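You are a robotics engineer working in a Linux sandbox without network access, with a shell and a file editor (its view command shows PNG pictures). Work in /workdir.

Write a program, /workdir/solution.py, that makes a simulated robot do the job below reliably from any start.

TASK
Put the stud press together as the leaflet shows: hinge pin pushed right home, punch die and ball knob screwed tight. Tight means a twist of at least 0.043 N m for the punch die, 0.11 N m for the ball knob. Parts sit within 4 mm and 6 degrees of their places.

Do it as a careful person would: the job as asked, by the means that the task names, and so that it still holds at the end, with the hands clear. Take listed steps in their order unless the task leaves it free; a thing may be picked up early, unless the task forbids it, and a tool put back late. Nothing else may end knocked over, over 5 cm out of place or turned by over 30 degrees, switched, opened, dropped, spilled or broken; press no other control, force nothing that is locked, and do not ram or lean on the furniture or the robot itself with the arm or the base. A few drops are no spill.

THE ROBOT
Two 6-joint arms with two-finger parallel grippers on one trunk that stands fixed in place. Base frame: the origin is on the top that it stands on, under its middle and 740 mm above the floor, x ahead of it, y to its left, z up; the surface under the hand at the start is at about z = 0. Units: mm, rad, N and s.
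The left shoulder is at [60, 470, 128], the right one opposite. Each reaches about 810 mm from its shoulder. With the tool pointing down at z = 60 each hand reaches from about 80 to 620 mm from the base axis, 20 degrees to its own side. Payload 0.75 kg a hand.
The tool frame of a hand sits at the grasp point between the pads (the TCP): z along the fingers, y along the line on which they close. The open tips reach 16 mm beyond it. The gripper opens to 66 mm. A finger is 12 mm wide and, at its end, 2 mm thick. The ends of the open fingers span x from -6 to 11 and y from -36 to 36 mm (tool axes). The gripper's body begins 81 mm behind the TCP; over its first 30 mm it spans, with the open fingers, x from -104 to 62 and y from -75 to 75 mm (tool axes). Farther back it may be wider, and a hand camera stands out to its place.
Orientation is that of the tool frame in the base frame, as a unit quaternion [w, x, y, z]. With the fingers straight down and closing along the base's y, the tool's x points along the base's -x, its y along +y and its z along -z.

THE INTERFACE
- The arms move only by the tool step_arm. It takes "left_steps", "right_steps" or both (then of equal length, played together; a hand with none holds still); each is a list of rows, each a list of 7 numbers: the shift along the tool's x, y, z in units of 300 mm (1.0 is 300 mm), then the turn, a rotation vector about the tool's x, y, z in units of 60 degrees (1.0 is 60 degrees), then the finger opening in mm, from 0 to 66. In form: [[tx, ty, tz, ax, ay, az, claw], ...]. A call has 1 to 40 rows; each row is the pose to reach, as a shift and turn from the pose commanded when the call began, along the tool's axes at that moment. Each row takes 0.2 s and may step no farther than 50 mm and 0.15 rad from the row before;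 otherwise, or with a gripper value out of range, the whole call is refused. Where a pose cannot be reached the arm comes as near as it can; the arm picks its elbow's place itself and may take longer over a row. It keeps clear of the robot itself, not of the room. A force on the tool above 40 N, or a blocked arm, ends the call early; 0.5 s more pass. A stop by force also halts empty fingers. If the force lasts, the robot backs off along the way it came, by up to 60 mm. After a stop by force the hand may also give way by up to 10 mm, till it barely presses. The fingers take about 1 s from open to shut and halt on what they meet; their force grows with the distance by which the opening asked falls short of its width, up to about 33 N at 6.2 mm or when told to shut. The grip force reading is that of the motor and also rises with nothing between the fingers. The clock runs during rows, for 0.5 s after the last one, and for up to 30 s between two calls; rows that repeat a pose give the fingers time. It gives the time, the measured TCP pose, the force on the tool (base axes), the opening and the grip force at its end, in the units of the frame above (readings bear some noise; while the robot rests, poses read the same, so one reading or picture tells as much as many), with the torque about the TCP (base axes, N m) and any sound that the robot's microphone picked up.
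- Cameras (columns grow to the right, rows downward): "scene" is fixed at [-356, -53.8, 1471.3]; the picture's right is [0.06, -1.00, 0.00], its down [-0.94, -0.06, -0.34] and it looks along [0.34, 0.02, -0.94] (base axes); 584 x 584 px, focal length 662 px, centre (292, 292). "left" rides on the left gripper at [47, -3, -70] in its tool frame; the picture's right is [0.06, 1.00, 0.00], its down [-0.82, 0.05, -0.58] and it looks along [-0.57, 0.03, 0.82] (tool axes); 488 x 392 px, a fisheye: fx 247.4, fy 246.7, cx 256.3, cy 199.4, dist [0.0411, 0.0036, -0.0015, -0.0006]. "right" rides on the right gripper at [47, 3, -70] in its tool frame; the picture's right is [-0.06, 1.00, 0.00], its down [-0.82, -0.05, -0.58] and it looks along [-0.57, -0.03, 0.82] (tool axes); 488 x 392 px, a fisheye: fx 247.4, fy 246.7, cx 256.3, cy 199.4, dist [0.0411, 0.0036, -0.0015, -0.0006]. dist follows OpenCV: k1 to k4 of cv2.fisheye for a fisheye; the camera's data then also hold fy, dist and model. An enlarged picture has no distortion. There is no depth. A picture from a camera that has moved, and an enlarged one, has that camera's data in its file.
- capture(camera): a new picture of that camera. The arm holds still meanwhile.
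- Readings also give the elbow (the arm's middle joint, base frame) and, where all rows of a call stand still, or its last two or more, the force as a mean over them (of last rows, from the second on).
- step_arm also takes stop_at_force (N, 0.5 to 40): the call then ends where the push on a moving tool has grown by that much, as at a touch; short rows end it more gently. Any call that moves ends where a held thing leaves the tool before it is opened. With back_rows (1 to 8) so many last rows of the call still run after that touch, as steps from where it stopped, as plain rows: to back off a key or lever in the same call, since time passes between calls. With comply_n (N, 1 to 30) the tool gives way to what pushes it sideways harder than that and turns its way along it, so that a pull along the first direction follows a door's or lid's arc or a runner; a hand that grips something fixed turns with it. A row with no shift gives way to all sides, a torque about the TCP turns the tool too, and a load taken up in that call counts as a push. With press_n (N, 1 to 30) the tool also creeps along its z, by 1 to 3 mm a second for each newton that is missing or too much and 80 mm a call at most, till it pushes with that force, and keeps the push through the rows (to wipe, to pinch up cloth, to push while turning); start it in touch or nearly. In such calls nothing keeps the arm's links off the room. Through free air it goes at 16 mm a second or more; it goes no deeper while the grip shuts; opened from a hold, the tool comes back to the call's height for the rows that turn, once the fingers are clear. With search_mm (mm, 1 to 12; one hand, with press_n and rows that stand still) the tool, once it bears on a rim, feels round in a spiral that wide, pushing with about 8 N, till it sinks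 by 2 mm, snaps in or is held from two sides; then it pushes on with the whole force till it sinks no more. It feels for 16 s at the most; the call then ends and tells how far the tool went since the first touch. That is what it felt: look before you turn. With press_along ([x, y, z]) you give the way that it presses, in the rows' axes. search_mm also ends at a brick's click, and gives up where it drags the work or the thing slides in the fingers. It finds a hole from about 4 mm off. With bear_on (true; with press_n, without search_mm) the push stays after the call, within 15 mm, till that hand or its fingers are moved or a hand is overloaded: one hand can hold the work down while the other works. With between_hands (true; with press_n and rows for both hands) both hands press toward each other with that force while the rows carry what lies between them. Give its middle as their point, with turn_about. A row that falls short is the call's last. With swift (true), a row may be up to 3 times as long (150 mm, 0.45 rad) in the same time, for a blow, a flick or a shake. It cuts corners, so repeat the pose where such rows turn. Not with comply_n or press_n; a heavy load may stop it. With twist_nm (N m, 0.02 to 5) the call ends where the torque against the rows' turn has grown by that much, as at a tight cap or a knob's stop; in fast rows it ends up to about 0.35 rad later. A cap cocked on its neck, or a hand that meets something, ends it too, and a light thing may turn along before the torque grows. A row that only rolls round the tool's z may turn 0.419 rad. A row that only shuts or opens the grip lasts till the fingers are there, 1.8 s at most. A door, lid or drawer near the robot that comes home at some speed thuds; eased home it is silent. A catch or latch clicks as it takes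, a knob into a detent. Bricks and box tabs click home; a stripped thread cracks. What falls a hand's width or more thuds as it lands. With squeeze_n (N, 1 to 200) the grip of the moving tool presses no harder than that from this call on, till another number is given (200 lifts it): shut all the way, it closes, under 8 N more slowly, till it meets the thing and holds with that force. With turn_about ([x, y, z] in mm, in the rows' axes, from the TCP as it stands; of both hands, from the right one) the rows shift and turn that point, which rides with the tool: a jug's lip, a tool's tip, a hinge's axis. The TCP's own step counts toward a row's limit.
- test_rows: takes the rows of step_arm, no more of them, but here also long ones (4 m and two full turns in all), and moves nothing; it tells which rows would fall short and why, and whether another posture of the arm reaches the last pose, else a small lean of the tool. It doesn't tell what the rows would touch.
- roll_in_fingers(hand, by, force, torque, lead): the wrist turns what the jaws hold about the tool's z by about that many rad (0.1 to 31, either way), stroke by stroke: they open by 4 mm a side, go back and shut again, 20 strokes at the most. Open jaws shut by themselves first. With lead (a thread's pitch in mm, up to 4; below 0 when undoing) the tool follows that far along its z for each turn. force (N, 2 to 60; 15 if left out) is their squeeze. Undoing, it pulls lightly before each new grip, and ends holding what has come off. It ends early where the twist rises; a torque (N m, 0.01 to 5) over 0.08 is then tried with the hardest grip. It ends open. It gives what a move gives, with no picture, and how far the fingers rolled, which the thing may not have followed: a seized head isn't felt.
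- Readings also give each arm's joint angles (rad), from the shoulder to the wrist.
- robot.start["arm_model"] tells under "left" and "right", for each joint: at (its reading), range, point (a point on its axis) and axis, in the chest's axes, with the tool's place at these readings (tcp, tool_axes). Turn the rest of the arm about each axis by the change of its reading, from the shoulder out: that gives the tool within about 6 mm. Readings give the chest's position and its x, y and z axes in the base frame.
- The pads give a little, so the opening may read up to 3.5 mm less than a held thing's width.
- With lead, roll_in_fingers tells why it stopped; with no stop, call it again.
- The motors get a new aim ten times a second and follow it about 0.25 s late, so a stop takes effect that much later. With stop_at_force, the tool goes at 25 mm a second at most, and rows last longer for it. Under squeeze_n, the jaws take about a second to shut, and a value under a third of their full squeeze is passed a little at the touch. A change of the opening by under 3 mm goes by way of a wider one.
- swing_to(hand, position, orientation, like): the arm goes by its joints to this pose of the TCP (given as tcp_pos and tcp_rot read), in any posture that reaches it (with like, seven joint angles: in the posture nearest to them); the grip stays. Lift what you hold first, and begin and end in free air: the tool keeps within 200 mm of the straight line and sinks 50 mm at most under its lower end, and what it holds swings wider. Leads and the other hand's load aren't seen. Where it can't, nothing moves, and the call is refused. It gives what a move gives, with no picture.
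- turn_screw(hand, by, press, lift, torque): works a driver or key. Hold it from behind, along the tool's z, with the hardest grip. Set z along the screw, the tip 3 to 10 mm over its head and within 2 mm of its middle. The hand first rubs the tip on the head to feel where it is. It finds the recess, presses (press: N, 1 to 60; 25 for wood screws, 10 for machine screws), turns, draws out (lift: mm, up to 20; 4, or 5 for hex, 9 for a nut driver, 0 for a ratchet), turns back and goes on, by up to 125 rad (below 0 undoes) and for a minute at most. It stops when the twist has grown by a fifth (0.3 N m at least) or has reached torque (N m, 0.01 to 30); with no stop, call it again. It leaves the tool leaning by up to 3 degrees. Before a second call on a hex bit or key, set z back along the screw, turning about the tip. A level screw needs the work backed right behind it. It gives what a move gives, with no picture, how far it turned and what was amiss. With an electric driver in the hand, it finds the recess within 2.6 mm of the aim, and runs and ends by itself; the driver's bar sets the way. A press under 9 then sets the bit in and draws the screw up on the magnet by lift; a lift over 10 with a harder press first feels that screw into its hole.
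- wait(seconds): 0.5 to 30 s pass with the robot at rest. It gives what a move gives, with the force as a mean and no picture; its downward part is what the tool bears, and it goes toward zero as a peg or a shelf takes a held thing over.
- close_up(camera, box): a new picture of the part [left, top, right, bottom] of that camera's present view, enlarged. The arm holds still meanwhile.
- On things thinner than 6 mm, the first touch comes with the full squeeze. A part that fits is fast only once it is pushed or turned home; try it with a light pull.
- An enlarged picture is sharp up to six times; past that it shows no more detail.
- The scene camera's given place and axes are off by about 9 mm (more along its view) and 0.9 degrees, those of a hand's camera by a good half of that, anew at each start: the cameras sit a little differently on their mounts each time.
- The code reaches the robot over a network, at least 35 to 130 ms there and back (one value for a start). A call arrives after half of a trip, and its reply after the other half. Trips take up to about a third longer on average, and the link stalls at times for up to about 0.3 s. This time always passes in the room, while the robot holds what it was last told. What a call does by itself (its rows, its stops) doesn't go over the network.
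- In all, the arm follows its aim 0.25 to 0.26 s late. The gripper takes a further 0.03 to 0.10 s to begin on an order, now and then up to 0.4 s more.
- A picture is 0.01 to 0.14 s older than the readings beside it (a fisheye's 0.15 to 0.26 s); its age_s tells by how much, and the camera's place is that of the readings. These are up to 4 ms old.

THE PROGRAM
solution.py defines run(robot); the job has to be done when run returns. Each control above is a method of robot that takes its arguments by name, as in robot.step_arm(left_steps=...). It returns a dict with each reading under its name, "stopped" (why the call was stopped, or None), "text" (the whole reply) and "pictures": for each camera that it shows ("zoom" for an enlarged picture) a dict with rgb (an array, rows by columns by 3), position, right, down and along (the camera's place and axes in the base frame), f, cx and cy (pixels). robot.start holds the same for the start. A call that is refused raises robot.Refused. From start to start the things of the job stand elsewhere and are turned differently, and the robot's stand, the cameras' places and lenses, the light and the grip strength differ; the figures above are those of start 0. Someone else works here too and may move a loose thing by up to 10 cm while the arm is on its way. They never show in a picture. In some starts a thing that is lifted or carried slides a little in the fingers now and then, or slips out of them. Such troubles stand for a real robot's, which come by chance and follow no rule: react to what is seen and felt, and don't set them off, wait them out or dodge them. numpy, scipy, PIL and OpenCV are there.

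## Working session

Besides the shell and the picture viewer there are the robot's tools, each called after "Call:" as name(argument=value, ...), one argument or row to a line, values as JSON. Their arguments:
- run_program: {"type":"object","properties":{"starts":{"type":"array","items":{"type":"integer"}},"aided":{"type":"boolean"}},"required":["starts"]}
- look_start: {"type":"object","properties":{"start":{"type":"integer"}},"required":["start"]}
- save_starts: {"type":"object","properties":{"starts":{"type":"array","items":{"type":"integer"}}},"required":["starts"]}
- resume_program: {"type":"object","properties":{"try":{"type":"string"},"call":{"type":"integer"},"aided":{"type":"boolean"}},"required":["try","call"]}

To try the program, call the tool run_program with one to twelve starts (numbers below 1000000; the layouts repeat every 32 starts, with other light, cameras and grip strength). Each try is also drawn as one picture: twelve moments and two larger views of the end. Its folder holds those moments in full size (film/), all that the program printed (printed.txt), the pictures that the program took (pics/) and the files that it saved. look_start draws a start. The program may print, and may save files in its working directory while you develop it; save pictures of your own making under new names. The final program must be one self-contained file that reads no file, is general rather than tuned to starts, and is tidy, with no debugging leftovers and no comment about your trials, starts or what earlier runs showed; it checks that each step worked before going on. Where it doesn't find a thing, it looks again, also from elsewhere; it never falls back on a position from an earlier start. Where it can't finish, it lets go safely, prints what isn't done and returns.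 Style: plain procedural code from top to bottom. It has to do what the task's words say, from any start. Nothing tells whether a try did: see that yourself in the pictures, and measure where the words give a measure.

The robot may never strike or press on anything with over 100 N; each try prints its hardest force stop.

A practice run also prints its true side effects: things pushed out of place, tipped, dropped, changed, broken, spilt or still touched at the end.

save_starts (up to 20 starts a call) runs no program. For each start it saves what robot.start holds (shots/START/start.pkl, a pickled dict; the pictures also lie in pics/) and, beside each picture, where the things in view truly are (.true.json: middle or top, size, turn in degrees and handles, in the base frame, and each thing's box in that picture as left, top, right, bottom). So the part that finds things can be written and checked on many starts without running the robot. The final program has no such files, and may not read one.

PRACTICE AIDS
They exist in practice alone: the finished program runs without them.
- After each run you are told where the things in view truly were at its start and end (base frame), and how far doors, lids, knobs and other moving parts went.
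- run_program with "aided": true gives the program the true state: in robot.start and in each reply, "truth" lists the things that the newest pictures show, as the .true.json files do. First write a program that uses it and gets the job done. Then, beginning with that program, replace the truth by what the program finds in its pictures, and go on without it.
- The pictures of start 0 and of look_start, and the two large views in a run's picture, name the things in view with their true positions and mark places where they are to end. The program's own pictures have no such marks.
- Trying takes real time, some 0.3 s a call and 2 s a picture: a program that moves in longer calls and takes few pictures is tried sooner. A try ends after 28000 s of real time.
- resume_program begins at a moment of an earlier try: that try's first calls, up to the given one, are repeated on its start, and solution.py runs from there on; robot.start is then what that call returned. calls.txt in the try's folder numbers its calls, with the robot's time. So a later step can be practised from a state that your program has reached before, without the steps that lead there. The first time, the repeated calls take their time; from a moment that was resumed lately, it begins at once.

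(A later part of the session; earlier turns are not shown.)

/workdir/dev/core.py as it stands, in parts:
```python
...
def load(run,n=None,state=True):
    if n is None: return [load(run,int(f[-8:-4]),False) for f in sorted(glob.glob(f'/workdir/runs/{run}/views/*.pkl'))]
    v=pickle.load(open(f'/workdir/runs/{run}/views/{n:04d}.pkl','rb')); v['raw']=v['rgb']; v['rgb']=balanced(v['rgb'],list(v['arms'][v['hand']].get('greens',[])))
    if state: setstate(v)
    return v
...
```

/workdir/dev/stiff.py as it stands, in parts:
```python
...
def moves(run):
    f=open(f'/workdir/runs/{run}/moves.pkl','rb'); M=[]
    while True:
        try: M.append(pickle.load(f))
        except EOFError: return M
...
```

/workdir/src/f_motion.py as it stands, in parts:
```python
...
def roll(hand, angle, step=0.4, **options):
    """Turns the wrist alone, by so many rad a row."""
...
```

```bash
cd /workdir && cat src/l_steps.py
```

```text
# ---------------------------------------------------------------- putting the parts in

# Where a tip is tried, in turn, round the spot at which the hole seems to be.
DITHER = [(0, 0), (0, 0), (0.7, 0), (-0.7, 0), (0, 0.7), (0, -0.7), (1, 1), (-1, -1), (1, -1), (-1, 1)]


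def tool_for(hand, place, gap=0.0):
    """The tool pose that has the held round part at its place, drawn back along its axis by the gap."""
    T = aimed(place[:3, 2], held_pose(hand)[:3, 0], place[:3, 3])
    return T @ shift(0, 0, gap) @ inv(arms[hand].grip)


def gap_left(hand):
    """How far the held part still has to go."""
    return off_place(arms[hand].held, held_pose(hand))[1]


def bring(hand, gap):
    """Carries the held part to a gap before its place, spun so that the hand has room for the rest of the way."""
    arm = arms[hand]
    tools, cost = rate_place(hand, arm.held, arm.grip, arm.width, (gap, *PARTS[arm.held].gaps))
    arm.way_out = tools[go_to_best(hand, tools[:, 0], cost), 0]


def hover(hand, place, gap, within=0.5):
    """Holds the round part a gap before its place, right on the axis."""
    settle(hand, tool_for(hand, place, gap), within, 5, 1 - 0.7 * np.abs(place[:3, 2]), arms[hand].grip)


def post_watch(hand, mouth, elevations):
    """Puts the other hand's camera where it sees the held part go in at the mouth, across this hand's line of sight."""
    points = mouth + np.outer([2, 6, 12, 20], place_of(arms[hand].held)[:3, 2])
    go_and_see(other(hand), points, (130, 190), elevations, [arms[hand].held], [dict(hand=hand, q=arms[hand].q)], 80)


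def line_up(hand, gap, sight, watchers=HANDS, anchor="frame"):
    """Holds the round part a gap before its place, as the cameras see it. Returns the place to aim at.

    `sight` is the ball to look at. While the ram is above the spring, it is aimed at the spring's middle.
    """
    arm = arms[hand]
    for _ in range(3):
        views, place = [zoom(side, *sight) for side in watchers], place_of(arm.held)
        cameras = gauge(hand, views, anchor)
        if arm.held == "ram" and gap > 85:
            place[:2, 3] = follow_spring(views, cameras)
        miss = offset(held_pose(hand), tool_for(hand, place, gap) @ arm.grip)
        hover(hand, place, gap)
        if norm(np.cross(miss[:3], place[:3, 2])) < 2.5 and norm(miss[3:]) < 0.04:
            break
    return place


def follow_spring(views, cameras):
    """Where the spring's middle stands now."""
    doubt = np.diag([3, 3, 0.3, 0.003, 0.003, 0.01]) ** 2
    world["spring"], share = home_in("spring", views, [world["spring"]], grid(5, 0.8), doubt, cameras, 0.15)
    if share < 0.3 or off_place("spring", world["spring"])[0] > 7:
        forget("spring")
        raise Setback("the spring has left its place")
    return world["spring"][:2, 3]


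def thread_in(hand, mouth, depth, sight, watchers=HANDS, anchor="frame"):
    """Gets the held part's tip into the hole that it meets at the gap `mouth`, trying until it goes in."""
    for x, y in DITHER:
        place = line_up(hand, mouth + 4, sight, watchers, anchor) @ shift(x, y, 0)
        if x or y:
            hover(hand, place, mouth + 4)
        slide(hand, tool_for(hand, place, mouth - depth), 2)
        if gap_left(hand) < mouth - 2.2:
            return
        slide(hand, moved(tool_pose(hand), *(mouth + 5 - gap_left(hand)) * place[:3, 2]), 2.5)
    raise Setback(f"the {arms[hand].held} does not go in")


def feed(hand, gaps):
    """Moves the held part on along its axis, and makes sure that it follows."""
    for gap in gaps:
        slide(hand, tool_for(hand, place_of(arms[hand].held), gap), 2.5)
        if gap_left(hand) > gap + 5:
            raise Setback(f"the {arms[hand].held} sticks")


def confirm(name, short=2.5):
    """Looks whether a part that was let go sits at its place."""
    locate(name)
    if not in_place(name, short):
        raise Setback(f"the {name} does not sit right")


def screw_home(hand, squeeze, twist, lead, engaged=False):
    """Turns what is between the fingers clockwise, stroke by stroke, until a fresh grip meets the twist at once.

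    The hand follows by `lead` mm a turn. With `engaged` it holds the thing already.
    """
    arm, axis = arms[hand], tool_pose(hand)
    arm.held, arm.way_out = None, back(axis, 40)
    for _ in range(14):
        roll(hand, -2.6 - arm.q[5], 0.25 if engaged else 0.4)
        if not engaged:
            settle(hand, aimed(axis[:3, 2], tool_pose(hand)[:3, 0], axis[:3, 3]), 1.0, 2)
            set_fingers(hand, 0, lean=True, squeeze_n=squeeze)
        if arm.gap < arm.wide - 24:
            raise Setback("there is nothing to turn between the fingers")
        start = arm.q[5]
        stopped = roll(hand, 5.2, 0.15, twist_nm=twist)["stopped"]
        turned, engaged = arm.q[5] - start, False
        open_up(hand)
        if stopped and turned < 0.9:
            return
        axis = back(axis, -lead * turned / (2 * np.pi))
    raise Setback("the thread does not come tight")


def fit_cup():
    hand, mouth = fetch("cup"), apply(world["frame"], ANVIL_TOP * EZ)
    bring(hand, 24)
    post_watch(hand, mouth, (5, 35))
    thread_in(hand, 15, 6, (mouth + 8 * EZ, 38))
    feed(hand, (4, -0.5))
    let_go(hand)
    confirm("cup")


def fit_spring():
    hand, mouth = fetch("spring"), place_of("spring")[:3, 3]
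    bring(hand, 18)
    post_watch(hand, mouth, (35, 55))
    line_up(hand, 6, (mouth + 12 * EZ, 40))
    feed(hand, (-1.5,))
    let_go(hand)
    confirm("spring")


def fit_ram():
    hand, seat = fetch("ram"), place_of("spring")[:3, 3]
    bring(hand, 108)
    post_watch(hand, seat + 30 * EZ, (28, 48))
    thread_in(hand, 87.7, 4.5, (seat + 44 * EZ, 50))
    slide(hand, moved(tool_pose(hand), z=68 - gap_left(hand)), 2)
    slide(hand, tool_for(hand, place_of("ram"), 64), 2)
    thread_in(hand, 57.7, 4.5, (seat + 20 * EZ, 50))
    feed(hand, (44, 30, 15, 0))
    let_go(hand)
    note_frame(world["frame"])
    confirm("ram")


def ram_lift(hand):
    """How far the ram stands above its place, as the hand over it sees it."""
    T = place_of("ram")
    view = zoom(hand, apply(T, (0, 0, 80)), 45)
    doubt = np.diag([0.5, 0.5, 4, 0.004, 0.004, 0.03]) ** 2
    seen, _ = home_in("ram", [view], [T], np.outer(np.arange(-2, 13, 0.8), EZ), doubt, [anchored(view, "frame")], 0.2)
    return seen[2, 3] - T[2, 3]


def fit_punch():
    """One hand holds the punch die up into the ram; the other turns the ram down onto it."""
    place, engaged = place_of("punch"), in_place("punch", 6)
    if engaged:
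        hand = PARTS["punch"].hand
        take(hand, "punch", *stage("punch"))
    else:
        hand = fetch("punch")
        bring(hand, 16)
        post_watch(hand, place[:3, 3] - 8.5 * EZ, (5, 35))
        line_up(hand, 13, (place[:3, 3] - 14 * EZ, 38))
    turner = other(hand)
    tools = world["ram"] @ SPINS @ back(across(92, 0), 6)
    cost = rate_poses(turner, approach(tools), surroundings(turner, ["ram"]), 40, want=8, need=0.5)
    tool, _ = last_look(turner, "ram", tools[np.argmin(cost + np.abs(rough_joints(turner, tools)[:, 5]))], 40)
    if not engaged:
        slide(hand, tool_for(hand, place, 4), 2)
        hover(hand, place, 4)
        for radius in (1.2, 2, 2.8, 3.6, None):
            if ram_lift(turner) < 2.5:
                break
            if radius is None:
                raise Setback("the punch does not go in")
            circle(hand, tool_for(hand, place, 4), EZ, radius)
    slide(hand, moved(tool_pose(hand), z=gap_left(hand) + 1), 2)
    arms[turner].wide, arms[turner].way_out = 40, back(tool, 45)
    reach_in(turner, moved(tool, z=2))
    arms[hand].held, arms[hand].way_out = None, back(tool_pose(hand), 40)
    world["punch"] = place
    screw_home(turner, 200, 0.06, 0)
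    withdraw(turner)
    let_go(hand)
    confirm("punch", 1.5)


def watch_lever(side, elevations):
    """A picture from the left hand, from this side, of the held lever's eye and of the hinge."""
    hinge = apply(world["frame"], HINGE)
    if side is not None:
        points = apply(world["frame"], HINGE + [[0, 0, 15], [0, 0, 25], [20, 0, 25], [-14, 0, 8]])
        go_and_see("left", points, (140, 200), elevations, ["lever"], side=world["frame"][:3, :3] @ side)
    return zoom("left", [hinge + 10 * EZ, apply(held_pose("right"), (85, 0, 0))], 30)


def slot_lever(hand, place):
    """Gets the held lever's eye down between the cheeks, dipping it by a turn of the wrist."""
    arm = arms[hand]
    bring(hand, 50)
    slide(hand, moved(place, z=28) @ inv(arm.grip), 8)
    settle(hand, moved(place, z=27) @ inv(arm.grip), 1.5, 3, pivot=arm.grip)
    gauge(hand, [watch_lever(EY, (5, 35)), watch_lever((-0.8, 0, 0.6), (20, 60))])
    for aside in (0, 0, 0.4, -0.4, 0, 0.8, -0.8, 0.2, -0.2, 1.2, -1.2):
        above = moved(place @ shift(0, 0, aside), z=27) @ inv(arm.grip)
        settle(hand, above, 0.3, 6, 0.15 + 0.85 * np.abs(place[:3, 2]), arm.grip)
        tool = tool_pose(hand)
        dip = -12.5 / np.cross(tool[:3, 2], (held_pose(hand) - tool)[:3, 3])[2]
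        roll(hand, dip, 0.03)
        if held_pose(hand)[2, 3] < place[2, 3] + 18.5:
            slide(hand, moved(place, z=1) @ inv(arm.grip), 2, pivot=arm.grip)
            return
        roll(hand, -dip, 0.05)
        gauge(hand, [watch_lever(None, None)])
    raise Setback("the lever does not go between the cheeks")


def press_on(hand):
    """Pushes the held pin on, lightly, for as long as it gives. The push stays on."""
    before = np.inf
    while before - gap_left(hand) > 1.5:
        before = gap_left(hand)
        slide(hand, tool_for(hand, place_of("pin"), max(before - 10, -7)), 2, lean=True)


def fit_lever():
    """One hand holds the lever between the cheeks; the other runs the hinge pin through them."""
    locate("pin")
    pin_tool, pin_grasp = stage("pin")
    holder, pinner = fetch("lever"), PARTS["pin"].hand
    place, hinge = place_of("lever") @ turn(EZ, 2 * DEG), apply(world["frame"], HINGE)
    slot_lever(holder, place)
    take(pinner, "pin", pin_tool, pin_grasp)
    lift(pinner)
    for side in (EY, None, None):
        gauge(holder, [watch_lever(side, (0, 25))])
        miss = norm((held_pose(holder) - place)[:3, 3] @ place[:3, :2])
        settle(holder, place @ inv(arms[holder].grip), 0.6, 5, pivot=arms[holder].grip)
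        if miss < 1.5:
            break
    bring(pinner, 55)
    thread_in(pinner, 38.6, 9, (hinge + 28 * place_of("pin")[:3, 2], 48), [pinner])
    for radius in (1.5, 1.5, 2.5, 2.5, 3.5, 4.5, None):
        press_on(pinner)
        if gap_left(pinner) < 12:
            break
        if radius is None:
            raise Setback("the pin does not go through the lever")
        circle(holder, place @ inv(arms[holder].grip), place[:3, 2], radius)
    open_up(holder)
    withdraw(holder)
    press_on(pinner)
    let_go(pinner)
    confirm("lever")


def fit_pin():
    """Pushes the hinge pin right home with the shut fingertips."""
    hand, place = PARTS["pin"].hand, place_of("pin")
    for push in (8, 11, 14, None):
        if in_place("pin", 0.8):
            return
        if push is None or not in_place("pin", 26):
            raise Setback("the pin is not home")
        tools = (place @ shift(0, 0, 56.2) @ SPINS[:, None] @ across(0, [0, 15, -15]) @ shift(0, 0, -16)).reshape(-1, 4, 4)
        ways = np.stack([moved(tools, *gap * place[:3, 2]) for gap in (35, 0)], 1)
        cost = rate_poses(hand, ways, surroundings(hand, ["pin"]), 0, want=10, need=0)
        arms[hand].way_out, tool = ways[go_to_best(hand, ways[:, 0], cost, opening=0)]
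        near = moved(tool, *(off_place("pin", world["pin"])[1] + 6) * place[:3, 2])
        slide(hand, near, 6)
        settle(hand, near, 1.0, 3)
        slide(hand, moved(tool, *-push * place[:3, 2]), 2)
        withdraw(hand)
        world["pin"] = place
        locate("pin")


def show_hole(hand):
    """Shows the held knob to the other hand's camera and notes where its hole is. Tells how far that is off the tool's axis."""
    arm, watcher = arms[hand], other(hand)
    poses = aimed(unit((0.2, 1, 0.35)), -EZ, (300, -130, 340)) @ SPINS
    go_to_best(hand, poses, rate_poses(hand, poses[:, None], surroundings(hand), load=load_of(hand)))
    T = held_pose(hand)
    go_and_see(watcher, [T[:3, 3] + 16 * tool_pose(hand)[:3, 2]], (130, 170), (5, 40), ["knob"], side=tool_pose(hand)[:3, 2])
    view = zoom(watcher, T[:3, 3], 32)
    shifts = grid(10, 1, facing(camera_pose(view), T[:3, 3]))
    seen, _ = home_in("knob", [view], [T], shifts, np.diag([4, 4, 4, 0.002, 0.002, 0.002]) ** 2, slack=0.1)
    hole = find_hole(view, camera_pose(view), seen[:3, 3])
    hole = tool_pose(hand)[:3, 1] if hole is None else hole
    arm.grip = inv(tool_pose(hand)) @ aimed(-hole, T[:3, 0], T[:3, 3])
    return angle_between(hole, tool_pose(hand)[:3, 2])


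def fit_knob():
    hand, place = PARTS["knob"].hand, place_of("knob")
    if in_place("knob", 9):
        tool, _ = last_look(hand, "knob", choose_grasp("knob", world["knob"])[1], 46)
        arms[hand].wide, arms[hand].way_out = 46, back(tool, 45)
        reach_in(hand, tool)
        screw_home(hand, 16, 0.15, 1.25)
    else:
        fetch("knob")
        if show_hole(hand) > 9 * DEG:
            raise Setback("the knob's hole points aside")
        bring(hand, 40)
        tip = apply(place, (0, 0, -4))
        post_watch(hand, tip, (5, 35))
        thread_in(hand, 11.3, 8, (tip + 6 * place[:3, 2], 42), anchor="lever")
        arms[hand].wide, world["knob"] = 46, place
        set_fingers(hand, 0, lean=True, squeeze_n=16)
        screw_home(hand, 16, 0.15, 1.25, engaged=True)
    withdraw(hand)
    confirm("knob", 2)


# ---------------------------------------------------------------- the job

STEPS = {"cup": fit_cup, "spring": fit_spring, "ram": fit_ram, "punch": fit_punch, "lever": fit_lever, "pin": fit_pin,
         "knob": fit_knob}
SIDES = {"left": (["die tray", "cup", "spring", "ram", "punch", "pin"], (150, 230, 0)),
         "right": (["lever tray", "lever", "knob"], (130, -210, 0))}


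def look_round():
    """Finds the frame, learns the arms' errors from it, and finds all the other things."""
    if "leaflet" not in world:
        park("right")
        find_frame("left")
        for hand in HANDS:
            study_frame(hand, 6)
            park(hand)
        find_leaflet()
    for hand, (names, centre) in SIDES.items():
        names = [name for name in names if name not in world and name not in mislaid and name != arms[hand].held]
        if names:
            seek(hand, names, np.array(centre))


def assemble():
    """Does whatever is left of the job."""
    look_round()
    if not mounted:
        set_frame()
    for name, step in STEPS.items():
        if name not in mounted:
            locate(name)
            if name in ("punch", "knob") or not in_place(name, 0.8 if name == "pin" else 2.5):
                step()
            mounted.append(name)
            note_frame(world["frame"])
    mounted.remove("pin")
    locate("pin")
    fit_pin()
    mounted.append("pin")


def run(robot):
    link.robot = robot
    take_readings(robot.start)
    for hand in HANDS:
        as_view(hand, robot.start["pictures"][hand])
    finish(robot)


def finish(robot):
    for attempt in range(16):
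        try:
            if attempt:
                clear_hands()
                if "leaflet" in world:
                    refind_frame("left", world["frame"])
            assemble()
            clear_hands()
            print("The stud press is put together.")
            return
        except (Setback, robot.Refused) as trouble:
            print("Setback:", trouble)
    try:
        clear_hands()
    except (Setback, robot.Refused) as trouble:
        print("Setback:", trouble)
    print("Not done:", ", ".join(name for name in STEPS if name not in mounted))
```

```bash
cd /workdir && cat dev/harness.py dev/tools.py dev/all.py dev/build.py dev/core.py dev/ed.py dev/sh.sh dev/stiff.py
```

```text
import sys,traceback
DEV=SimpleNamespace(n=0,t=0,truth={},last=None,t0=time.time(),depth=0,cps=0)
def fm(x):
    if isinstance(x,(float,np.floating)): return round(float(x),2)
    if isinstance(x,np.ndarray): return x.round(1).tolist() if x.size<8 else 'at'+str(x[:3,3].round(1).tolist()) if x.shape==(4,4) else f'<{x.shape}>'
    if isinstance(x,(list,tuple)): return [fm(y) for y in x] if len(x)<14 else '<list>'
    if isinstance(x,dict): return '<d>'
    if isinstance(x,SimpleNamespace): return '<g>'
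    if isinstance(x,np.bool_): return bool(x)
    return x
def log(*a):
    with open('log.txt','a') as f: print(f'[{DEV.n} {DEV.t:.0f}s]'+' '*DEV.depth,*[fm(x) for x in a],file=f)
NAMES={'stud press frame':'frame','cup die':'cup','return spring':'spring','press lever':'lever','hinge pin':'pin','punch die':'punch','ball knob':'knob','stud press leaflet':'leaflet'}
def _note(r):
    for t in r.get('truth') or []: DEV.truth[NAMES.get(t['name'],t['name'])]=t
    if 't' in r: DEV.t=r['t']
    DEV.last=r
def extra(r): return [l for l in r['text'].split('\n') if l and not l.startswith(('stops so far','left_','right_','chest','t:','left joints','right joints'))]
class Proxy:
    def __init__(s,r): s.r=r; s.start=r.start; s.Refused=r.Refused; _note(r.start)
    def __getattr__(s,k):
        def f(**kw):
            DEV.n+=1
            try: r=getattr(s.r,k)(**kw)
            except s.Refused as e: log('REFUSED',k,e,chain()); raise
            _note(r)
            if 'left_tcp_pos' in r:
                with open('moves.pkl','ab') as f: pickle.dump((DEV.n,k,kw,{a:b for a,b in r.items() if a not in('pictures','truth','text')}),f)
            if k not in('capture','close_up') and (extra(r) or r.get('stopped')): log('   >',k,str({a:b for a,b in kw.items() if 'steps' not in a}),r.get('stopped'),str([x for x in extra(r) if not r.get('stopped') or r['stopped'][:30] not in x]))
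            return r
        return f
def chain(): return '>'.join(f.name for f in traceback.extract_stack() if f.name in globals() and f.name not in('run','finish','assemble','chain','g'))
def _sb(s,m): Exception.__init__(s,m); log('!!! SETBACK',m,chain())
Setback.__init__=_sb
_as_view=as_view
def as_view(hand,picture):
    v=_as_view(hand,picture); v['n']=DEV.n
    os.makedirs('views',exist_ok=True)
    pickle.dump(dict(v,rgb=picture['rgb'],truth=dict(DEV.truth),world=dict(world),arms={h:dict(vars(a)) for h,a in arms.items()}),open(f'views/{DEV.n:04d}.pkl','wb'))
    return v
def checkpoint(tag,**more):
    pickle.dump(dict(n=DEV.n,arms={h:vars(a) for h,a in arms.items()},world=world,survey=vars(survey),truth=DEV.truth,more=more,mounted=list(mounted),mislaid=mislaid),open(f'cp_{tag}.pkl','wb')); log('CHECKPOINT',tag,'call',DEV.n,'real',round(time.time()-DEV.t0),'cpu',round(time.process_time()))
def restore(path):
    d=pickle.load(open(path,'rb')); DEV.n=d['n']; DEV.truth=d['truth']
    for h in HANDS: vars(arms[h]).update(d['arms'][h])
    world.clear(); world.update(d['world']); vars(survey).update(d['survey']); mounted[:]=d.get('mounted',[]); mislaid.update(d.get('mislaid',{}))
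    return d['more']
def st(h,tag='',ref=None):
    a=arms[h]; T=tool_pose(h); F=world['frame']
    log(tag,h[0],'tcp(frame)',apply(inv(F),T[:3,3]).round(1),'lag',(offset(T,tool_pose(h,a.goal))*[1,1,1,57,57,57]).round(1),'F',(a.force@F[:3,:3]).round(1),'T',(a.torque@F[:3,:3]).round(2),'gap',a.gap,a.squeeze)
def true_frame():
    t=DEV.truth['frame']; return standing(*t['centre'][:2],0,(t['yaw']-90)*DEG)@inv(FRAME_MIDDLE)
def start(robot,cp=None):
    link.robot=Proxy(robot)
    if 'left_tcp_pos' in robot.start: take_readings(robot.start)
    S=pickle.load(open(os.path.dirname(cp)+'/lens.pkl','rb')) if cp else {h:{k:v for k,v in robot.start['pictures'][h].items() if k!='rgb'} for h in HANDS}
    DEV.lens=S; pickle.dump(S,open('lens.pkl','wb'))
    if cp:
        m=restore(cp)
        if "left_tcp_pos" in robot.start: take_readings(robot.start)
        return m
    for h in HANDS: as_view(h,robot.start['pictures'][h])
def report(h):
    log(h,'offs',(arms[h].errors[JOINT_LINKS]*57.3).round(2),'mount',(arms[h].errors[-6:]*[1,1,1,57,57,57]).round(1),'frame err',(offset(true_frame(),world['frame'])[[0,1,5]]*[1,1,57]).round(1) if 'frame' in DEV.truth else '',str([(round(float(s['share']),2),round(float(s['misfit']),1)) for s in survey.sightings if s['hand']==h]))
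def tr(n):
    if n not in DEV.truth or 'frame' not in DEV.truth: return ''
    t=DEV.truth[n]; return f"TRUE {t['centre']} in frame {apply(inv(true_frame()),t['centre']).round(1).tolist()} yaw {t['yaw']} tilt {t['tilt']}"
def rel(*names):
    link.robot.capture(camera='scene')
    for n in names: log('   ',n,tr(n))
def held(h):
    a=arms[h]
    if not a.held: return ''
    o=off_place(a.held,held_pose(h)); return f"{a.held} aside {o[0]:.1f} gap {o[1]:.1f} tilt {o[2]/DEG:.1f} lag {(offset(tool_pose(h),tool_pose(h,a.goal))[:3]@world['frame'][:3,:3]).round(1)} fingers {a.gap}"
def traced(name,after=lambda r,*a,**k: r,enter=False):
    f=globals()[name]
    def g(*a,**k):
        if enter: log('>>',name,*[x for x in a if not isinstance(x,(np.ndarray,SimpleNamespace)) or getattr(x,'size',99)<4]); DEV.depth+=1
        try: r=f(*a,**k)
        finally: DEV.depth-=enter
        if after: log(name,after(r,*a,**k))
        return r
    globals()[name]=g
    for k_,v in STEPS.items():
        if v is f: STEPS[k_]=g
def where(n):
    if n not in world: return None
    o=off_place(n,world[n]) if n in PLACES else (99,0,0)
    return (apply(world[n],MODELS[n]['middle']),'z',world[n][:3,2].round(2).tolist(),f'aside {o[0]:.1f} gap {o[1]:.1f} tilt {o[2]/DEG:.1f}' if o[0]<25 else '',tr(n))
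traced('spot',lambda r,n,*a,**k:str((n,[(round(float(x[1]),2),round(float(x[2]),2),apply(x[3],MODELS[n]['middle']).round().tolist()) for x in r[:2]])))
traced('look_closely',lambda r,h,n,*a:(n,r,where(n)))
traced('inspect',lambda r,n,*a:(n,r,where(n)))
traced('still_there',lambda r,n,*a:(n,r))
traced('search_frame',lambda r,*a:(r,round(float(survey.sightings[-1]['share']),2) if r else '',(world['frame']@PIVOT)[:2,3] if r else '',azimuth(world['frame'][:3,0])/DEG if r else ''))
traced('choose_grasp',lambda r,n,T:(n,r[0],(r[2].price,r[2].opening,'tool z',r[1][:3,2]) if r[2] else ''))
traced('plan_frame',lambda r:(r[0],r[1]/DEG,r[2]))
traced('take',lambda r,h,*a:(arms[h].gap,arms[h].squeeze),True)
traced('gauge',lambda r,h,*a,**k:held(h))
traced('hover',lambda r,h,*a,**k:held(h))
traced('feed',lambda r,h,*a,**k:held(h))
traced('press_on',lambda r,h,*a,**k:held(h))
traced('thread_in',lambda r,h,*a,**k:held(h),True)
traced('slot_lever',lambda r,h,*a,**k:held(h),True)
traced('roll',lambda r,h,a,*b,**k:(h,a,'q5',arms[h].q[5],'T',float(arms[h].torque@tool_pose(h)[:3,2]),'gap',arms[h].gap,arms[h].squeeze,'tcp',apply(inv(world['frame']),tool_pose(h)[:3,3])))
traced('ram_lift'); traced('show_hole',lambda r,h:r/DEG); traced('circle',lambda r,h,t,a,rad:(h,rad))
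traced('find_hole',lambda r,*a:None if r is None else r.round(2).tolist())
for _n in 'seek set_frame drag_frame turn_frame restage put_down locate screw_home clear_hands let_go bring fit_cup fit_spring fit_ram fit_punch fit_lever fit_pin fit_knob'.split(): traced(_n,None,True)
def checkpointed(name,tag):
    f=globals()[name]
    def g(*a,**k):
        r=f(*a,**k); DEV.cps+=1; checkpoint(tag(*a)); return r
    globals()[name]=g
_look_round=look_round
def look_round():
    first='leaflet' not in world; _look_round()
    if first: report('left'); report('right'); checkpoint('seen')
checkpointed('set_frame',lambda:'frame')
_note_frame=note_frame
def note_frame(T):
    _note_frame(T)
    if sys._getframe(1).f_code.co_name=='assemble': checkpoint(mounted[-1])
_home_in=home_in
def home_in(name,views,guesses,shifts,doubt,cameras=None,slack=1.0):
    T,sh=_home_in(name,views,guesses,shifts,doubt,cameras,slack)
    if len(views)<=2:
        log('     fit',name,[v['n'] for v in views],round(float(sh),2),'moved',(offset(guesses[0],T)*[1,1,1,57,57,57]).round(1))
        os.makedirs('fits',exist_ok=True)
        for v,c in zip(views,cameras or [camera_pose(v) for v in views]): cv2.imwrite(f'fits/{v["n"]:04d}_{name}.jpg',draw(v,c,[(MODELS[name],T)],1,scr=screens(v,[name])))
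    return T,sh
_settle=settle
def settle(hand,target,within=0.8,tries=6,weights=(1,1,1),pivot=np.eye(4)):
    n=DEV.n; m0=offset(tool_pose(hand)@pivot,target@pivot); r=_settle(hand,target,within,tries,weights,pivot); m=offset(tool_pose(hand)@pivot,target@pivot)
    with open('settle.txt','a') as f: print(n,hand[0],within,tries,DEV.n-n,r,round(norm(m0[:3]*weights),1),round(norm(m[:3]*weights),1),arms[hand].drag.round(2),file=f)
    return r
def whole(robot,cp=None):
    start(robot,cp)
    try: finish(robot)
    except Exception: log(traceback.format_exc()); print(traceback.format_exc()[-300:])
    log('END',mounted,'real',round(time.time()-DEV.t0),'cpu',round(time.process_time())); rel(*PLACES)
import pickle,os,time
np.set_printoptions(precision=2,suppress=True,linewidth=170)
def draw(view,camera,items,sc=1,found=True,scr=()):
    im=np.clip(view['rgb'],0,255).astype(np.uint8)[...,::-1].copy(); im=cv2.resize(im,None,fx=sc,fy=sc,interpolation=cv2.INTER_CUBIC)
    for model,T in items:
        P,_,_=contour(model,apply(inv(T),camera[:3,3])); uv=project(view,apply(inv(camera)@T,P))
        if found:
            m,r,s,e=edge_terms(view,camera,model,T,3,scr)
            for u in e[s>0.15]: cv2.circle(im,tuple(np.round(((u+.5)*sc-.5)*8).astype(int)),6,(0,255,0),-1,cv2.LINE_AA,3)
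        for u in uv[in_picture(view,uv)]: cv2.circle(im,tuple(np.round(((u+.5)*sc-.5)*8).astype(int)),5,(0,0,255),-1,cv2.LINE_AA,3)
    return im
def sheet(ims,cols,fn='/tmp/m.png'):
    h=max(i.shape[0] for i in ims); w=max(i.shape[1] for i in ims); W=np.zeros((h*((len(ims)+cols-1)//cols),w*cols,3),np.uint8)
    for k,i in enumerate(ims): W[k//cols*h:k//cols*h+i.shape[0],k%cols*w:k%cols*w+i.shape[1]]=i
    cv2.imwrite(fn,W)
def toview(pic): return dict(rgb=cv2.GaussianBlur(pic['rgb'].astype(np.float32),(0,0),0.6),lens={k:v for k,v in pic.items() if k!='rgb'})
def campose(pic): return pose(np.stack([pic['right'],pic['down'],pic['along']],1),pic['position'])
def rect(view,C,O,U,V,ur,vr,sc=4,grid=10):
    u=np.arange(ur[0],ur[1],1/sc); v=np.arange(vr[1],vr[0],-1/sc); uu,vv=np.meshgrid(u,v)
    X=np.array(O)+uu[...,None]*np.array(U)+vv[...,None]*np.array(V)
    m=project(view,apply(inv(C),X)).astype(np.float32); im=cv2.remap(np.clip(view['rgb'],0,255).astype(np.uint8)[...,::-1].copy(),m,None,cv2.INTER_CUBIC)
    o=im.copy()
    for g in range(int(np.ceil(ur[0]/grid))*grid,int(ur[1]),grid):
        x=int((g-ur[0])*sc); cv2.line(o,(x,0),(x,9999),(0,255,255),1)
        if g%(2*grid)==0: [cv2.putText(i,str(g),(x+2,12),0,0.4,(0,0,255),1) for i in (im,o)]
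    for g in range(int(np.ceil(vr[0]/grid))*grid,int(vr[1]),grid):
        y=int((vr[1]-g)*sc); cv2.line(o,(0,y),(9999,y),(0,255,255),1)
        if g%(2*grid)==0: [cv2.putText(i,str(g),(2,y-2),0,0.4,(0,0,255),1) for i in (im,o)]
    return cv2.addWeighted(im,0.75,o,0.25,0)
def run(robot): whole(robot)
import glob,sys
s=''.join(open(f).read() for f in sorted(glob.glob('/workdir/src/[a-z]_*.py')))
if len(sys.argv)>1: s+=''.join(open(f'/workdir/dev/{n}.py').read() for n in ['tools','harness']+sys.argv[1:])
compile(s,'solution.py','exec'); open('/workdir/solution.py','w').write(s); print(len(s.split('\n')),'lines')
import glob,pickle,sys,time,os,json
for _f in sorted(glob.glob('/workdir/src/[a-z]_*.py')): exec(compile(open(_f).read(),_f,'exec'))
exec(open('/workdir/dev/tools.py').read())
def load(run,n=None,state=True):
    if n is None: return [load(run,int(f[-8:-4]),False) for f in sorted(glob.glob(f'/workdir/runs/{run}/views/*.pkl'))]
    v=pickle.load(open(f'/workdir/runs/{run}/views/{n:04d}.pkl','rb')); v['raw']=v['rgb']; v['rgb']=balanced(v['rgb'],list(v['arms'][v['hand']].get('greens',[])))
    if state: setstate(v)
    return v
def setstate(v):
    for h in HANDS: vars(arms[h]).update(v['arms'][h])
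    world.clear(); world.update(v['world'])
def setcp(run,tag):
    d=pickle.load(open(f'/workdir/runs/{run}/cp_{tag}.pkl','rb'))
    for h in HANDS: vars(arms[h]).update(d['arms'][h])
    world.clear(); world.update(d['world']); vars(survey).update(d['survey']); mounted[:]=d.get('mounted',[])
    if 'job' in globals(): vars(job).update(d['job'])
    if int(run[:3])<=15:
        for g in survey.sightings: g['pose']=g['pose']@shift(0,0,-1.8)
        adjust()
    return d
def tframe(v): t=v['truth']['frame']; return standing(*t['centre'][:2],0,(t['yaw']-90)*DEG)@inv(FRAME_MIDDLE)
def label(im,t): cv2.putText(im,str(t),(4,16),0,0.55,(0,255,255),2); return im
def logged(run):
    V={v['n']:v for v in load(run)}; out={}
    for l in open(f'/workdir/runs/{run}/log.txt'):
        w=l.split()
        if len(w)>3 and w[3]=='sweep': out.setdefault(w[2],[]).append(V[int(w[0][1:])])
        if len(w)>3 and w[2]=='close': out.setdefault(w[3],[]).append(V[int(w[0][1:])])
    return out
def pic(v,sc=1,t=''): return label(cv2.resize(np.clip(v['rgb'],0,255).astype(np.uint8)[...,::-1].copy(),None,fx=sc,fy=sc,interpolation=cv2.INTER_AREA),t)
def sub(f,a,b,n=1):
    f='/workdir/'+f; s=open(f).read(); assert s.count(a)>=1,(f,a); open(f,'w').write(s.replace(a,b) if n==0 else s.replace(a,b,n))
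def cut(f,a,b,new):
    f='/workdir/'+f; s=open(f).read(); i=s.index(a); j=s.index(b,i+1) if b else len(s); open(f,'w').write(s[:i]+new+s[j:])
def add(f,t): open('/workdir/'+f,'a').write(t)
#!/bin/bash
# sh.sh run from to [grep -v pattern]
P="${4:-  fit \|spot\|hover}"
grep -v "$P" /workdir/runs/$1/log.txt | grep -v 'None ..stops so far' | cut -c1-${W:-210} | awk -v a=$2 -v b=$3 '{n=substr($1,2)+0; if(n>=a&&n<=b)print}'
exec(open('/workdir/dev/core.py').read())
def moves(run):
    f=open(f'/workdir/runs/{run}/moves.pkl','rb'); M=[]
    while True:
        try: M.append(pickle.load(f))
        except EOFError: return M
D=[]
for run in sys.argv[1:]:
    M=moves(run)
    for h in HANDS:
        prev=None; cmd=None
        for n,k,kw,r in M:
            q=motor_angles(h,r); T,rates=chain_pose(h,q,np.zeros(len(CHAIN))); J=rates[:,JOINT_LINKS]
            tau=J.T@np.r_[np.array(r[h+'_contact_force'])/1000,r[h+'_torque']]
            if h+'_steps' in kw:
                row=kw[h+'_steps'][-1]; S=pose(rotation(np.array(row[3:6])*60*DEG),np.array(row[:3])*300)
                if prev is not None and not r['stopped'] and norm(S[:3,3])<25 and norm(rotvec(S))<0.1:
                    dc=ideal_joints(h,ideal_pose(h,prev[0])@S)-prev[0]
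                    D.append((HANDS.index(h),*(dc-(q-prev[0])),*(tau-prev[1])))
            prev=(q,tau)
D=np.array(D)
for h in (0,1):
  d=D[D[:,0]==h]
  for j in range(6):
    x,y=d[:,1+j],d[:,7+j]; k=np.abs(x)<0.2
    for _ in range(3): a=x[k]@y[k]/(x[k]@x[k]); res=y-a*x; k=np.abs(res)<3*res[k].std()
    print(h,j,round(a,1),'corr',np.corrcoef(x[k],y[k])[0,1].round(3),k.sum(),x[k].std().round(4))
```

```bash
cd /workdir && ls runs | tail -8; cat dev/rolls.py; for s in 0 3 12 8; do echo == $s; python3 dev/rolls.py 046_start$s | head -32 | cut -c1-150; done
```

```text
044_start12
045_start12
046_start0
046_start12
046_start14
046_start3
046_start5
046_start8
import pickle,sys,numpy as np
f=open(f'/workdir/runs/{sys.argv[1]}/moves.pkl','rb'); M=[]
while True:
    try: M.append(pickle.load(f))
    except EOFError: break
prev=None
for n,k,kw,r in M:
    if 'twist_nm' in kw or (len(sys.argv)>2 and int(sys.argv[2])<=n<=int(sys.argv[3])):
        print(n,'q5',prev['right_joint angles'][6],'->',r['right_joint angles'][6],'Tz R',prev['right_torque'][2],'->',r['right_torque'][2],'L',prev['left_torque'][2],'->',r['left_torque'][2],'gapR',r['right_finger_gap'],r['right_finger_force'],'gapL',r['left_finger_gap'],r['left_finger_force'],'zL',r['left_tcp_pos'][2],'zR',prev['right_tcp_pos'][2],r['right_tcp_pos'][2],'FzR',r['right_contact_force'][2],'FL',r['left_contact_force'],'dt',round(r['t']-prev['t'],1),(r['stopped'] or '')[:18])
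    prev=r
== 0
316 q5 -2.595 -> 2.601 Tz R 0.04 -> 0.11 L -0.12 -> -0.08 gapR 25.9 33.9 gapL 13.8 19.0 zL 71.8 zR 189.6 191.1 FzR 1.5 FL [2.4, -1.7, -5.8] dt 12.3 
323 q5 -2.597 -> 2.601 Tz R 0.09 -> 0.12 L -0.1 -> -0.18 gapR 24.6 32.8 gapL 13.8 18.2 zL 73.3 zR 188.0 187.6 FzR 0.8 FL [1.6, -0.4, -5.4] dt 9.5 
330 q5 -2.602 -> 2.588 Tz R 0.1 -> 0.09 L -0.08 -> -0.28 gapR 25.9 33.0 gapL 13.8 18.0 zL 73.5 zR 189.6 189.8 FzR -1.7 FL [1.6, 1.3, -5.8] dt 8.8 
337 q5 -2.583 -> 2.611 Tz R 0.08 -> 0.21 L -0.1 -> -0.08 gapR 25.9 33.4 gapL 13.8 18.0 zL 73.7 zR 188.6 188.6 FzR 0.2 FL [1.9, 2.5, -4.0] dt 11.6 
344 q5 -2.595 -> -0.92 Tz R 0.1 -> -0.2 L -0.14 -> 0.08 gapR 25.9 32.9 gapL 13.4 17.8 zL 73.6 zR 188.2 187.7 FzR 0.3 FL [0.0, -0.1, 0.0] dt 6.0 stoppe
351 q5 -2.594 -> 2.599 Tz R 0.09 -> 0.16 L 0.02 -> -0.04 gapR 25.9 32.8 gapL 13.8 18.7 zL 73.1 zR 188.2 188.7 FzR 0.5 FL [-0.4, 0.0, 0.5] dt 13.9 
358 q5 -2.588 -> -0.658 Tz R 0.04 -> -0.2 L -0.02 -> 0.0 gapR 25.9 33.3 gapL 13.8 17.8 zL 73.0 zR 189.5 189.4 FzR 0.7 FL [1.4, -1.0, -1.0] dt 6.2 stop
365 q5 -2.595 -> 2.595 Tz R 0.07 -> 0.2 L -0.08 -> -0.06 gapR 25.9 32.8 gapL 13.4 17.9 zL 72.5 zR 189.3 189.3 FzR 3.2 FL [-0.4, -1.2, 0.4] dt 14.8 
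372 q5 -2.594 -> 2.602 Tz R 0.06 -> 0.23 L -0.01 -> -0.14 gapR 25.9 32.7 gapL 13.8 18.3 zL 72.5 zR 188.1 188.2 FzR -0.5 FL [-0.1, 0.2, 0.0] dt 14.3 
379 q5 -2.595 -> -0.639 Tz R 0.06 -> -0.21 L 0.05 -> 0.02 gapR 25.9 33.0 gapL 13.4 18.2 zL 72.4 zR 190.5 190.6 FzR 0.6 FL [0.4, 0.0, -0.8] dt 6.3 stop
386 q5 -2.597 -> 2.599 Tz R 0.05 -> 0.2 L 0.02 -> -0.12 gapR 25.9 32.8 gapL 13.4 17.6 zL 72.3 zR 190.2 190.3 FzR 8.4 FL [0.4, 0.1, -0.2] dt 14.4 
393 q5 -2.602 -> 2.295 Tz R 0.05 -> -0.22 L 0.01 -> 0.05 gapR 24.6 33.0 gapL 13.4 17.5 zL 72.3 zR 184.2 184.1 FzR 0.2 FL [-0.9, 0.6, -0.5] dt 13.5 sto
399 q5 -2.588 -> 2.601 Tz R 0.07 -> 0.19 L 0.01 -> -0.17 gapR 25.9 33.1 gapL 13.8 18.3 zL 72.4 zR 189.1 189.1 FzR 2.1 FL [0.7, -0.2, 0.3] dt 14.0 
406 q5 -2.613 -> 2.581 Tz R 0.05 -> 0.22 L -0.02 -> -0.13 gapR 25.9 33.3 gapL 13.4 18.1 zL 72.4 zR 187.8 188.2 FzR 0.8 FL [0.3, -0.7, 0.1] dt 13.9 
442 q5 -2.599 -> -2.056 Tz R 0.06 -> -0.18 L -0.01 -> -0.01 gapR 25.9 33.2 gapL 13.8 20.5 zL 73.6 zR 189.7 189.5 FzR 0.0 FL [1.0, -0.6, -0.5] dt 2.3 s
== 3
342 q5 -2.608 -> 2.581 Tz R -0.07 -> 0.1 L -0.09 -> 0.18 gapR 25.9 33.2 gapL 13.7 18.2 zL 78.7 zR 191.7 190.6 FzR 3.1 FL [1.9, -4.5, -6.6] dt 13.6 
349 q5 -2.578 -> 2.615 Tz R -0.03 -> 0.12 L 0.01 -> 0.0 gapR 25.8 33.3 gapL 13.7 18.8 zL 81.2 zR 195.1 194.8 FzR 6.5 FL [2.2, -4.5, -5.4] dt 12.8 
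356 q5 -2.609 -> 2.581 Tz R 0.03 -> 0.12 L -0.03 -> 0.07 gapR 24.5 32.8 gapL 13.7 18.0 zL 81.4 zR 190.8 189.1 FzR 2.3 FL [0.7, -3.1, -5.1] dt 13.2 
363 q5 -2.587 -> 2.611 Tz R 0.08 -> 0.23 L 0.07 -> -0.27 gapR 25.8 32.9 gapL 13.8 18.9 zL 82.2 zR 194.9 194.8 FzR -0.1 FL [1.5, -2.0, -4.6] dt 14.0 
370 q5 -2.599 -> -2.217 Tz R -0.14 -> -0.18 L 0.0 -> 0.09 gapR 26.0 33.1 gapL 13.6 17.9 zL 82.2 zR 190.5 190.0 FzR 0.6 FL [-2.7, 0.8, 0.3] dt 1.7 stop
== 12
293 q5 -2.597 -> 2.601 Tz R 0.08 -> 0.13 L -0.1 -> 0.11 gapR 26.1 21.0 gapL 13.5 21.0 zL 88.4 zR 192.3 192.1 FzR 2.4 FL [1.4, -4.9, -6.9] dt 12.9 
300 q5 -2.595 -> 2.601 Tz R 0.08 -> 0.09 L 0.15 -> 0.04 gapR 24.4 21.2 gapL 13.9 21.3 zL 91.3 zR 190.0 190.3 FzR 1.8 FL [2.4, -3.5, -4.4] dt 7.6 
307 q5 -2.599 -> 2.587 Tz R -0.03 -> 0.09 L -0.05 -> -0.04 gapR 23.4 20.7 gapL 13.5 21.1 zL 91.5 zR 187.7 185.9 FzR 2.2 FL [1.0, -3.6, -4.5] dt 12.5 
313 q5 -2.602 -> 0.759 Tz R -0.08 -> -0.17 L 0.05 -> 0.11 gapR 26.1 21.4 gapL 13.9 21.1 zL 91.5 zR 192.5 192.3 FzR 0.3 FL [-0.3, -1.1, -1.3] dt 9.3 st
319 q5 -2.602 -> -2.494 Tz R 0.01 -> -0.16 L 0.06 -> 0.22 gapR 26.1 21.5 gapL 13.5 21.3 zL 90.5 zR 191.2 191.1 FzR 2.9 FL [-0.3, 1.0, -0.9] dt 1.1 sto
== 8
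278 q5 -2.601 -> 2.588 Tz R -0.06 -> 0.1 L 0.08 -> -0.15 gapR 25.8 33.2 gapL 13.7 19.3 zL 86.4 zR 194.7 197.1 FzR -3.9 FL [5.4, -6.6, -5.0] dt 13.7 
285 q5 -2.595 -> 2.597 Tz R 0.06 -> 0.07 L -0.09 -> 0.09 gapR 24.5 33.1 gapL 13.7 20.2 zL 88.2 zR 192.4 192.3 FzR 0.8 FL [3.4, -3.0, -4.3] dt 8.0 
292 q5 -2.597 -> 2.597 Tz R 0.08 -> 0.13 L 0.05 -> 0.05 gapR 25.9 33.5 gapL 13.7 19.3 zL 88.9 zR 195.9 196.2 FzR 0.8 FL [1.5, -1.6, -3.2] dt 11.9 
298 q5 -2.608 -> 2.58 Tz R 0.08 -> 0.22 L 0.04 -> -0.23 gapR 26.0 32.5 gapL 13.7 20.0 zL 88.6 zR 193.9 192.0 FzR 0.3 FL [1.5, -1.8, -2.7] dt 14.4 
305 q5 -2.587 -> 2.604 Tz R 0.06 -> 0.17 L -0.01 -> 0.03 gapR 25.8 32.9 gapL 13.6 19.4 zL 89.5 zR 194.7 195.4 FzR -0.5 FL [1.0, -0.6, -3.1] dt 13.2 
312 q5 -2.583 -> 2.606 Tz R 0.09 -> 0.2 L 0.01 -> -0.27 gapR 25.8 33.5 gapL 13.7 20.3 zL 89.4 zR 193.4 191.6 FzR 0.1 FL [0.3, -0.9, -2.9] dt 15.3 
319 q5 -2.595 -> -1.878 Tz R 0.01 -> -0.14 L -0.02 -> 0.08 gapR 25.8 32.3 gapL 13.6 19.1 zL 89.2 zR 194.5 193.6 FzR 0.1 FL [-0.8, 0.3, -1.4] dt 2.6 st
```

```bash
cd /workdir && for s in 0 3 12 8; do echo == $s; grep " roll \[" runs/046_start$s/log.txt | head -24 | sed -e "s/.*roll \['right', //" -e "s/'gap'.*//" -e "s/'q5', [-0-9.]*, //" | tr '\n' ' '; echo; done; python3 - <<'E'
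import pickle
for s in (0,3,12,8):
    f=open(f'/workdir/runs/046_start{s}/moves.pkl','rb'); M=[]
    while True:
        try: M.append(pickle.load(f))
        except EOFError: break
    print(s,[ (n,r['stopped']) for n,k,kw,r in M if 'twist_nm' in kw and r['stopped']][:2])
E
```

```text
== 0

== 3

== 12

== 8

0 [(344, 'stopped in row 13 (right hand): the torque grew by the amount asked; the commanded pose is now the measured one'), (358, 'stopped in row 14 (right hand): the torque grew by the amount asked; the commanded pose is now the measured one')]
3 [(370, 'stopped in row 4 (right hand): the torque grew by the amount asked; the commanded pose is now the measured one')]
12 [(313, 'stopped in row 24 (right hand): the torque grew by the amount asked; the commanded pose is now the measured one'), (319, 'stopped in row 3 (right hand): the torque grew by the amount asked; the commanded pose is now the measured one')]
8 [(319, 'stopped in row 7 (right hand): the torque grew by the amount asked; the commanded pose is now the measured one')]
```

```bash
cd /workdir && python3 - <<'E'
import pickle
for s in ('046_start0','046_start3','046_start12','046_start8','045_start12'):
    f=open(f'/workdir/runs/{s}/moves.pkl','rb'); M=[]
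    while True:
        try: M.append(pickle.load(f))
        except EOFError: break
    out=[]
    import numpy as np
    from scipy.spatial.transform import Rotation as R
    for n,k,kw,r in M:
        rows=kw.get('right_steps')
        if rows and abs(rows[-1][5])>1 and not any(rows[-1][:5]):
            z=R.from_quat(np.roll(r['right_tcp_rot'],-1)).as_matrix()[:,2]
            out.append(('+' if rows[-1][5]>0 else '-')+('S' if r['stopped'] else '')+f"{np.dot(z,r['right_torque']):.2f}")
    print(s,' '.join(out[:30]))
E
```

```text
046_start0 -0.05 +-0.13 -0.09 +-0.11 -0.06 +-0.10 -0.08 +-0.22 -0.06 +S0.20 -0.06 +-0.15 -0.08 +S0.21 -0.05 +-0.21 -0.11 +-0.24 -0.07 +S0.21 -0.11 +-0.22 -0.06 +S0.21 -0.07 +-0.20 -0.11 +-0.22 -0.10 +S0.18
046_start3 -0.10 +-0.10 -0.08 +-0.13 -0.06 +-0.12 -0.05 +-0.23 -0.06 +S0.18
046_start12 -0.06 +-0.13 -0.05 +-0.09 -0.05 +-0.09 -0.08 +S0.18 -0.03 +S0.15
046_start8 -0.07 +-0.09 -0.07 +-0.07 -0.06 +-0.14 -0.06 +-0.21 -0.06 +-0.17 -0.07 +-0.19 -0.08 +S0.14
045_start12 +-0.09 -0.07 +-0.13 -0.08 +-0.08 -0.10 +-0.09 -0.07 +-0.13 -0.08 +-0.11 -0.06 +-0.11 -0.02 +S0.15
```

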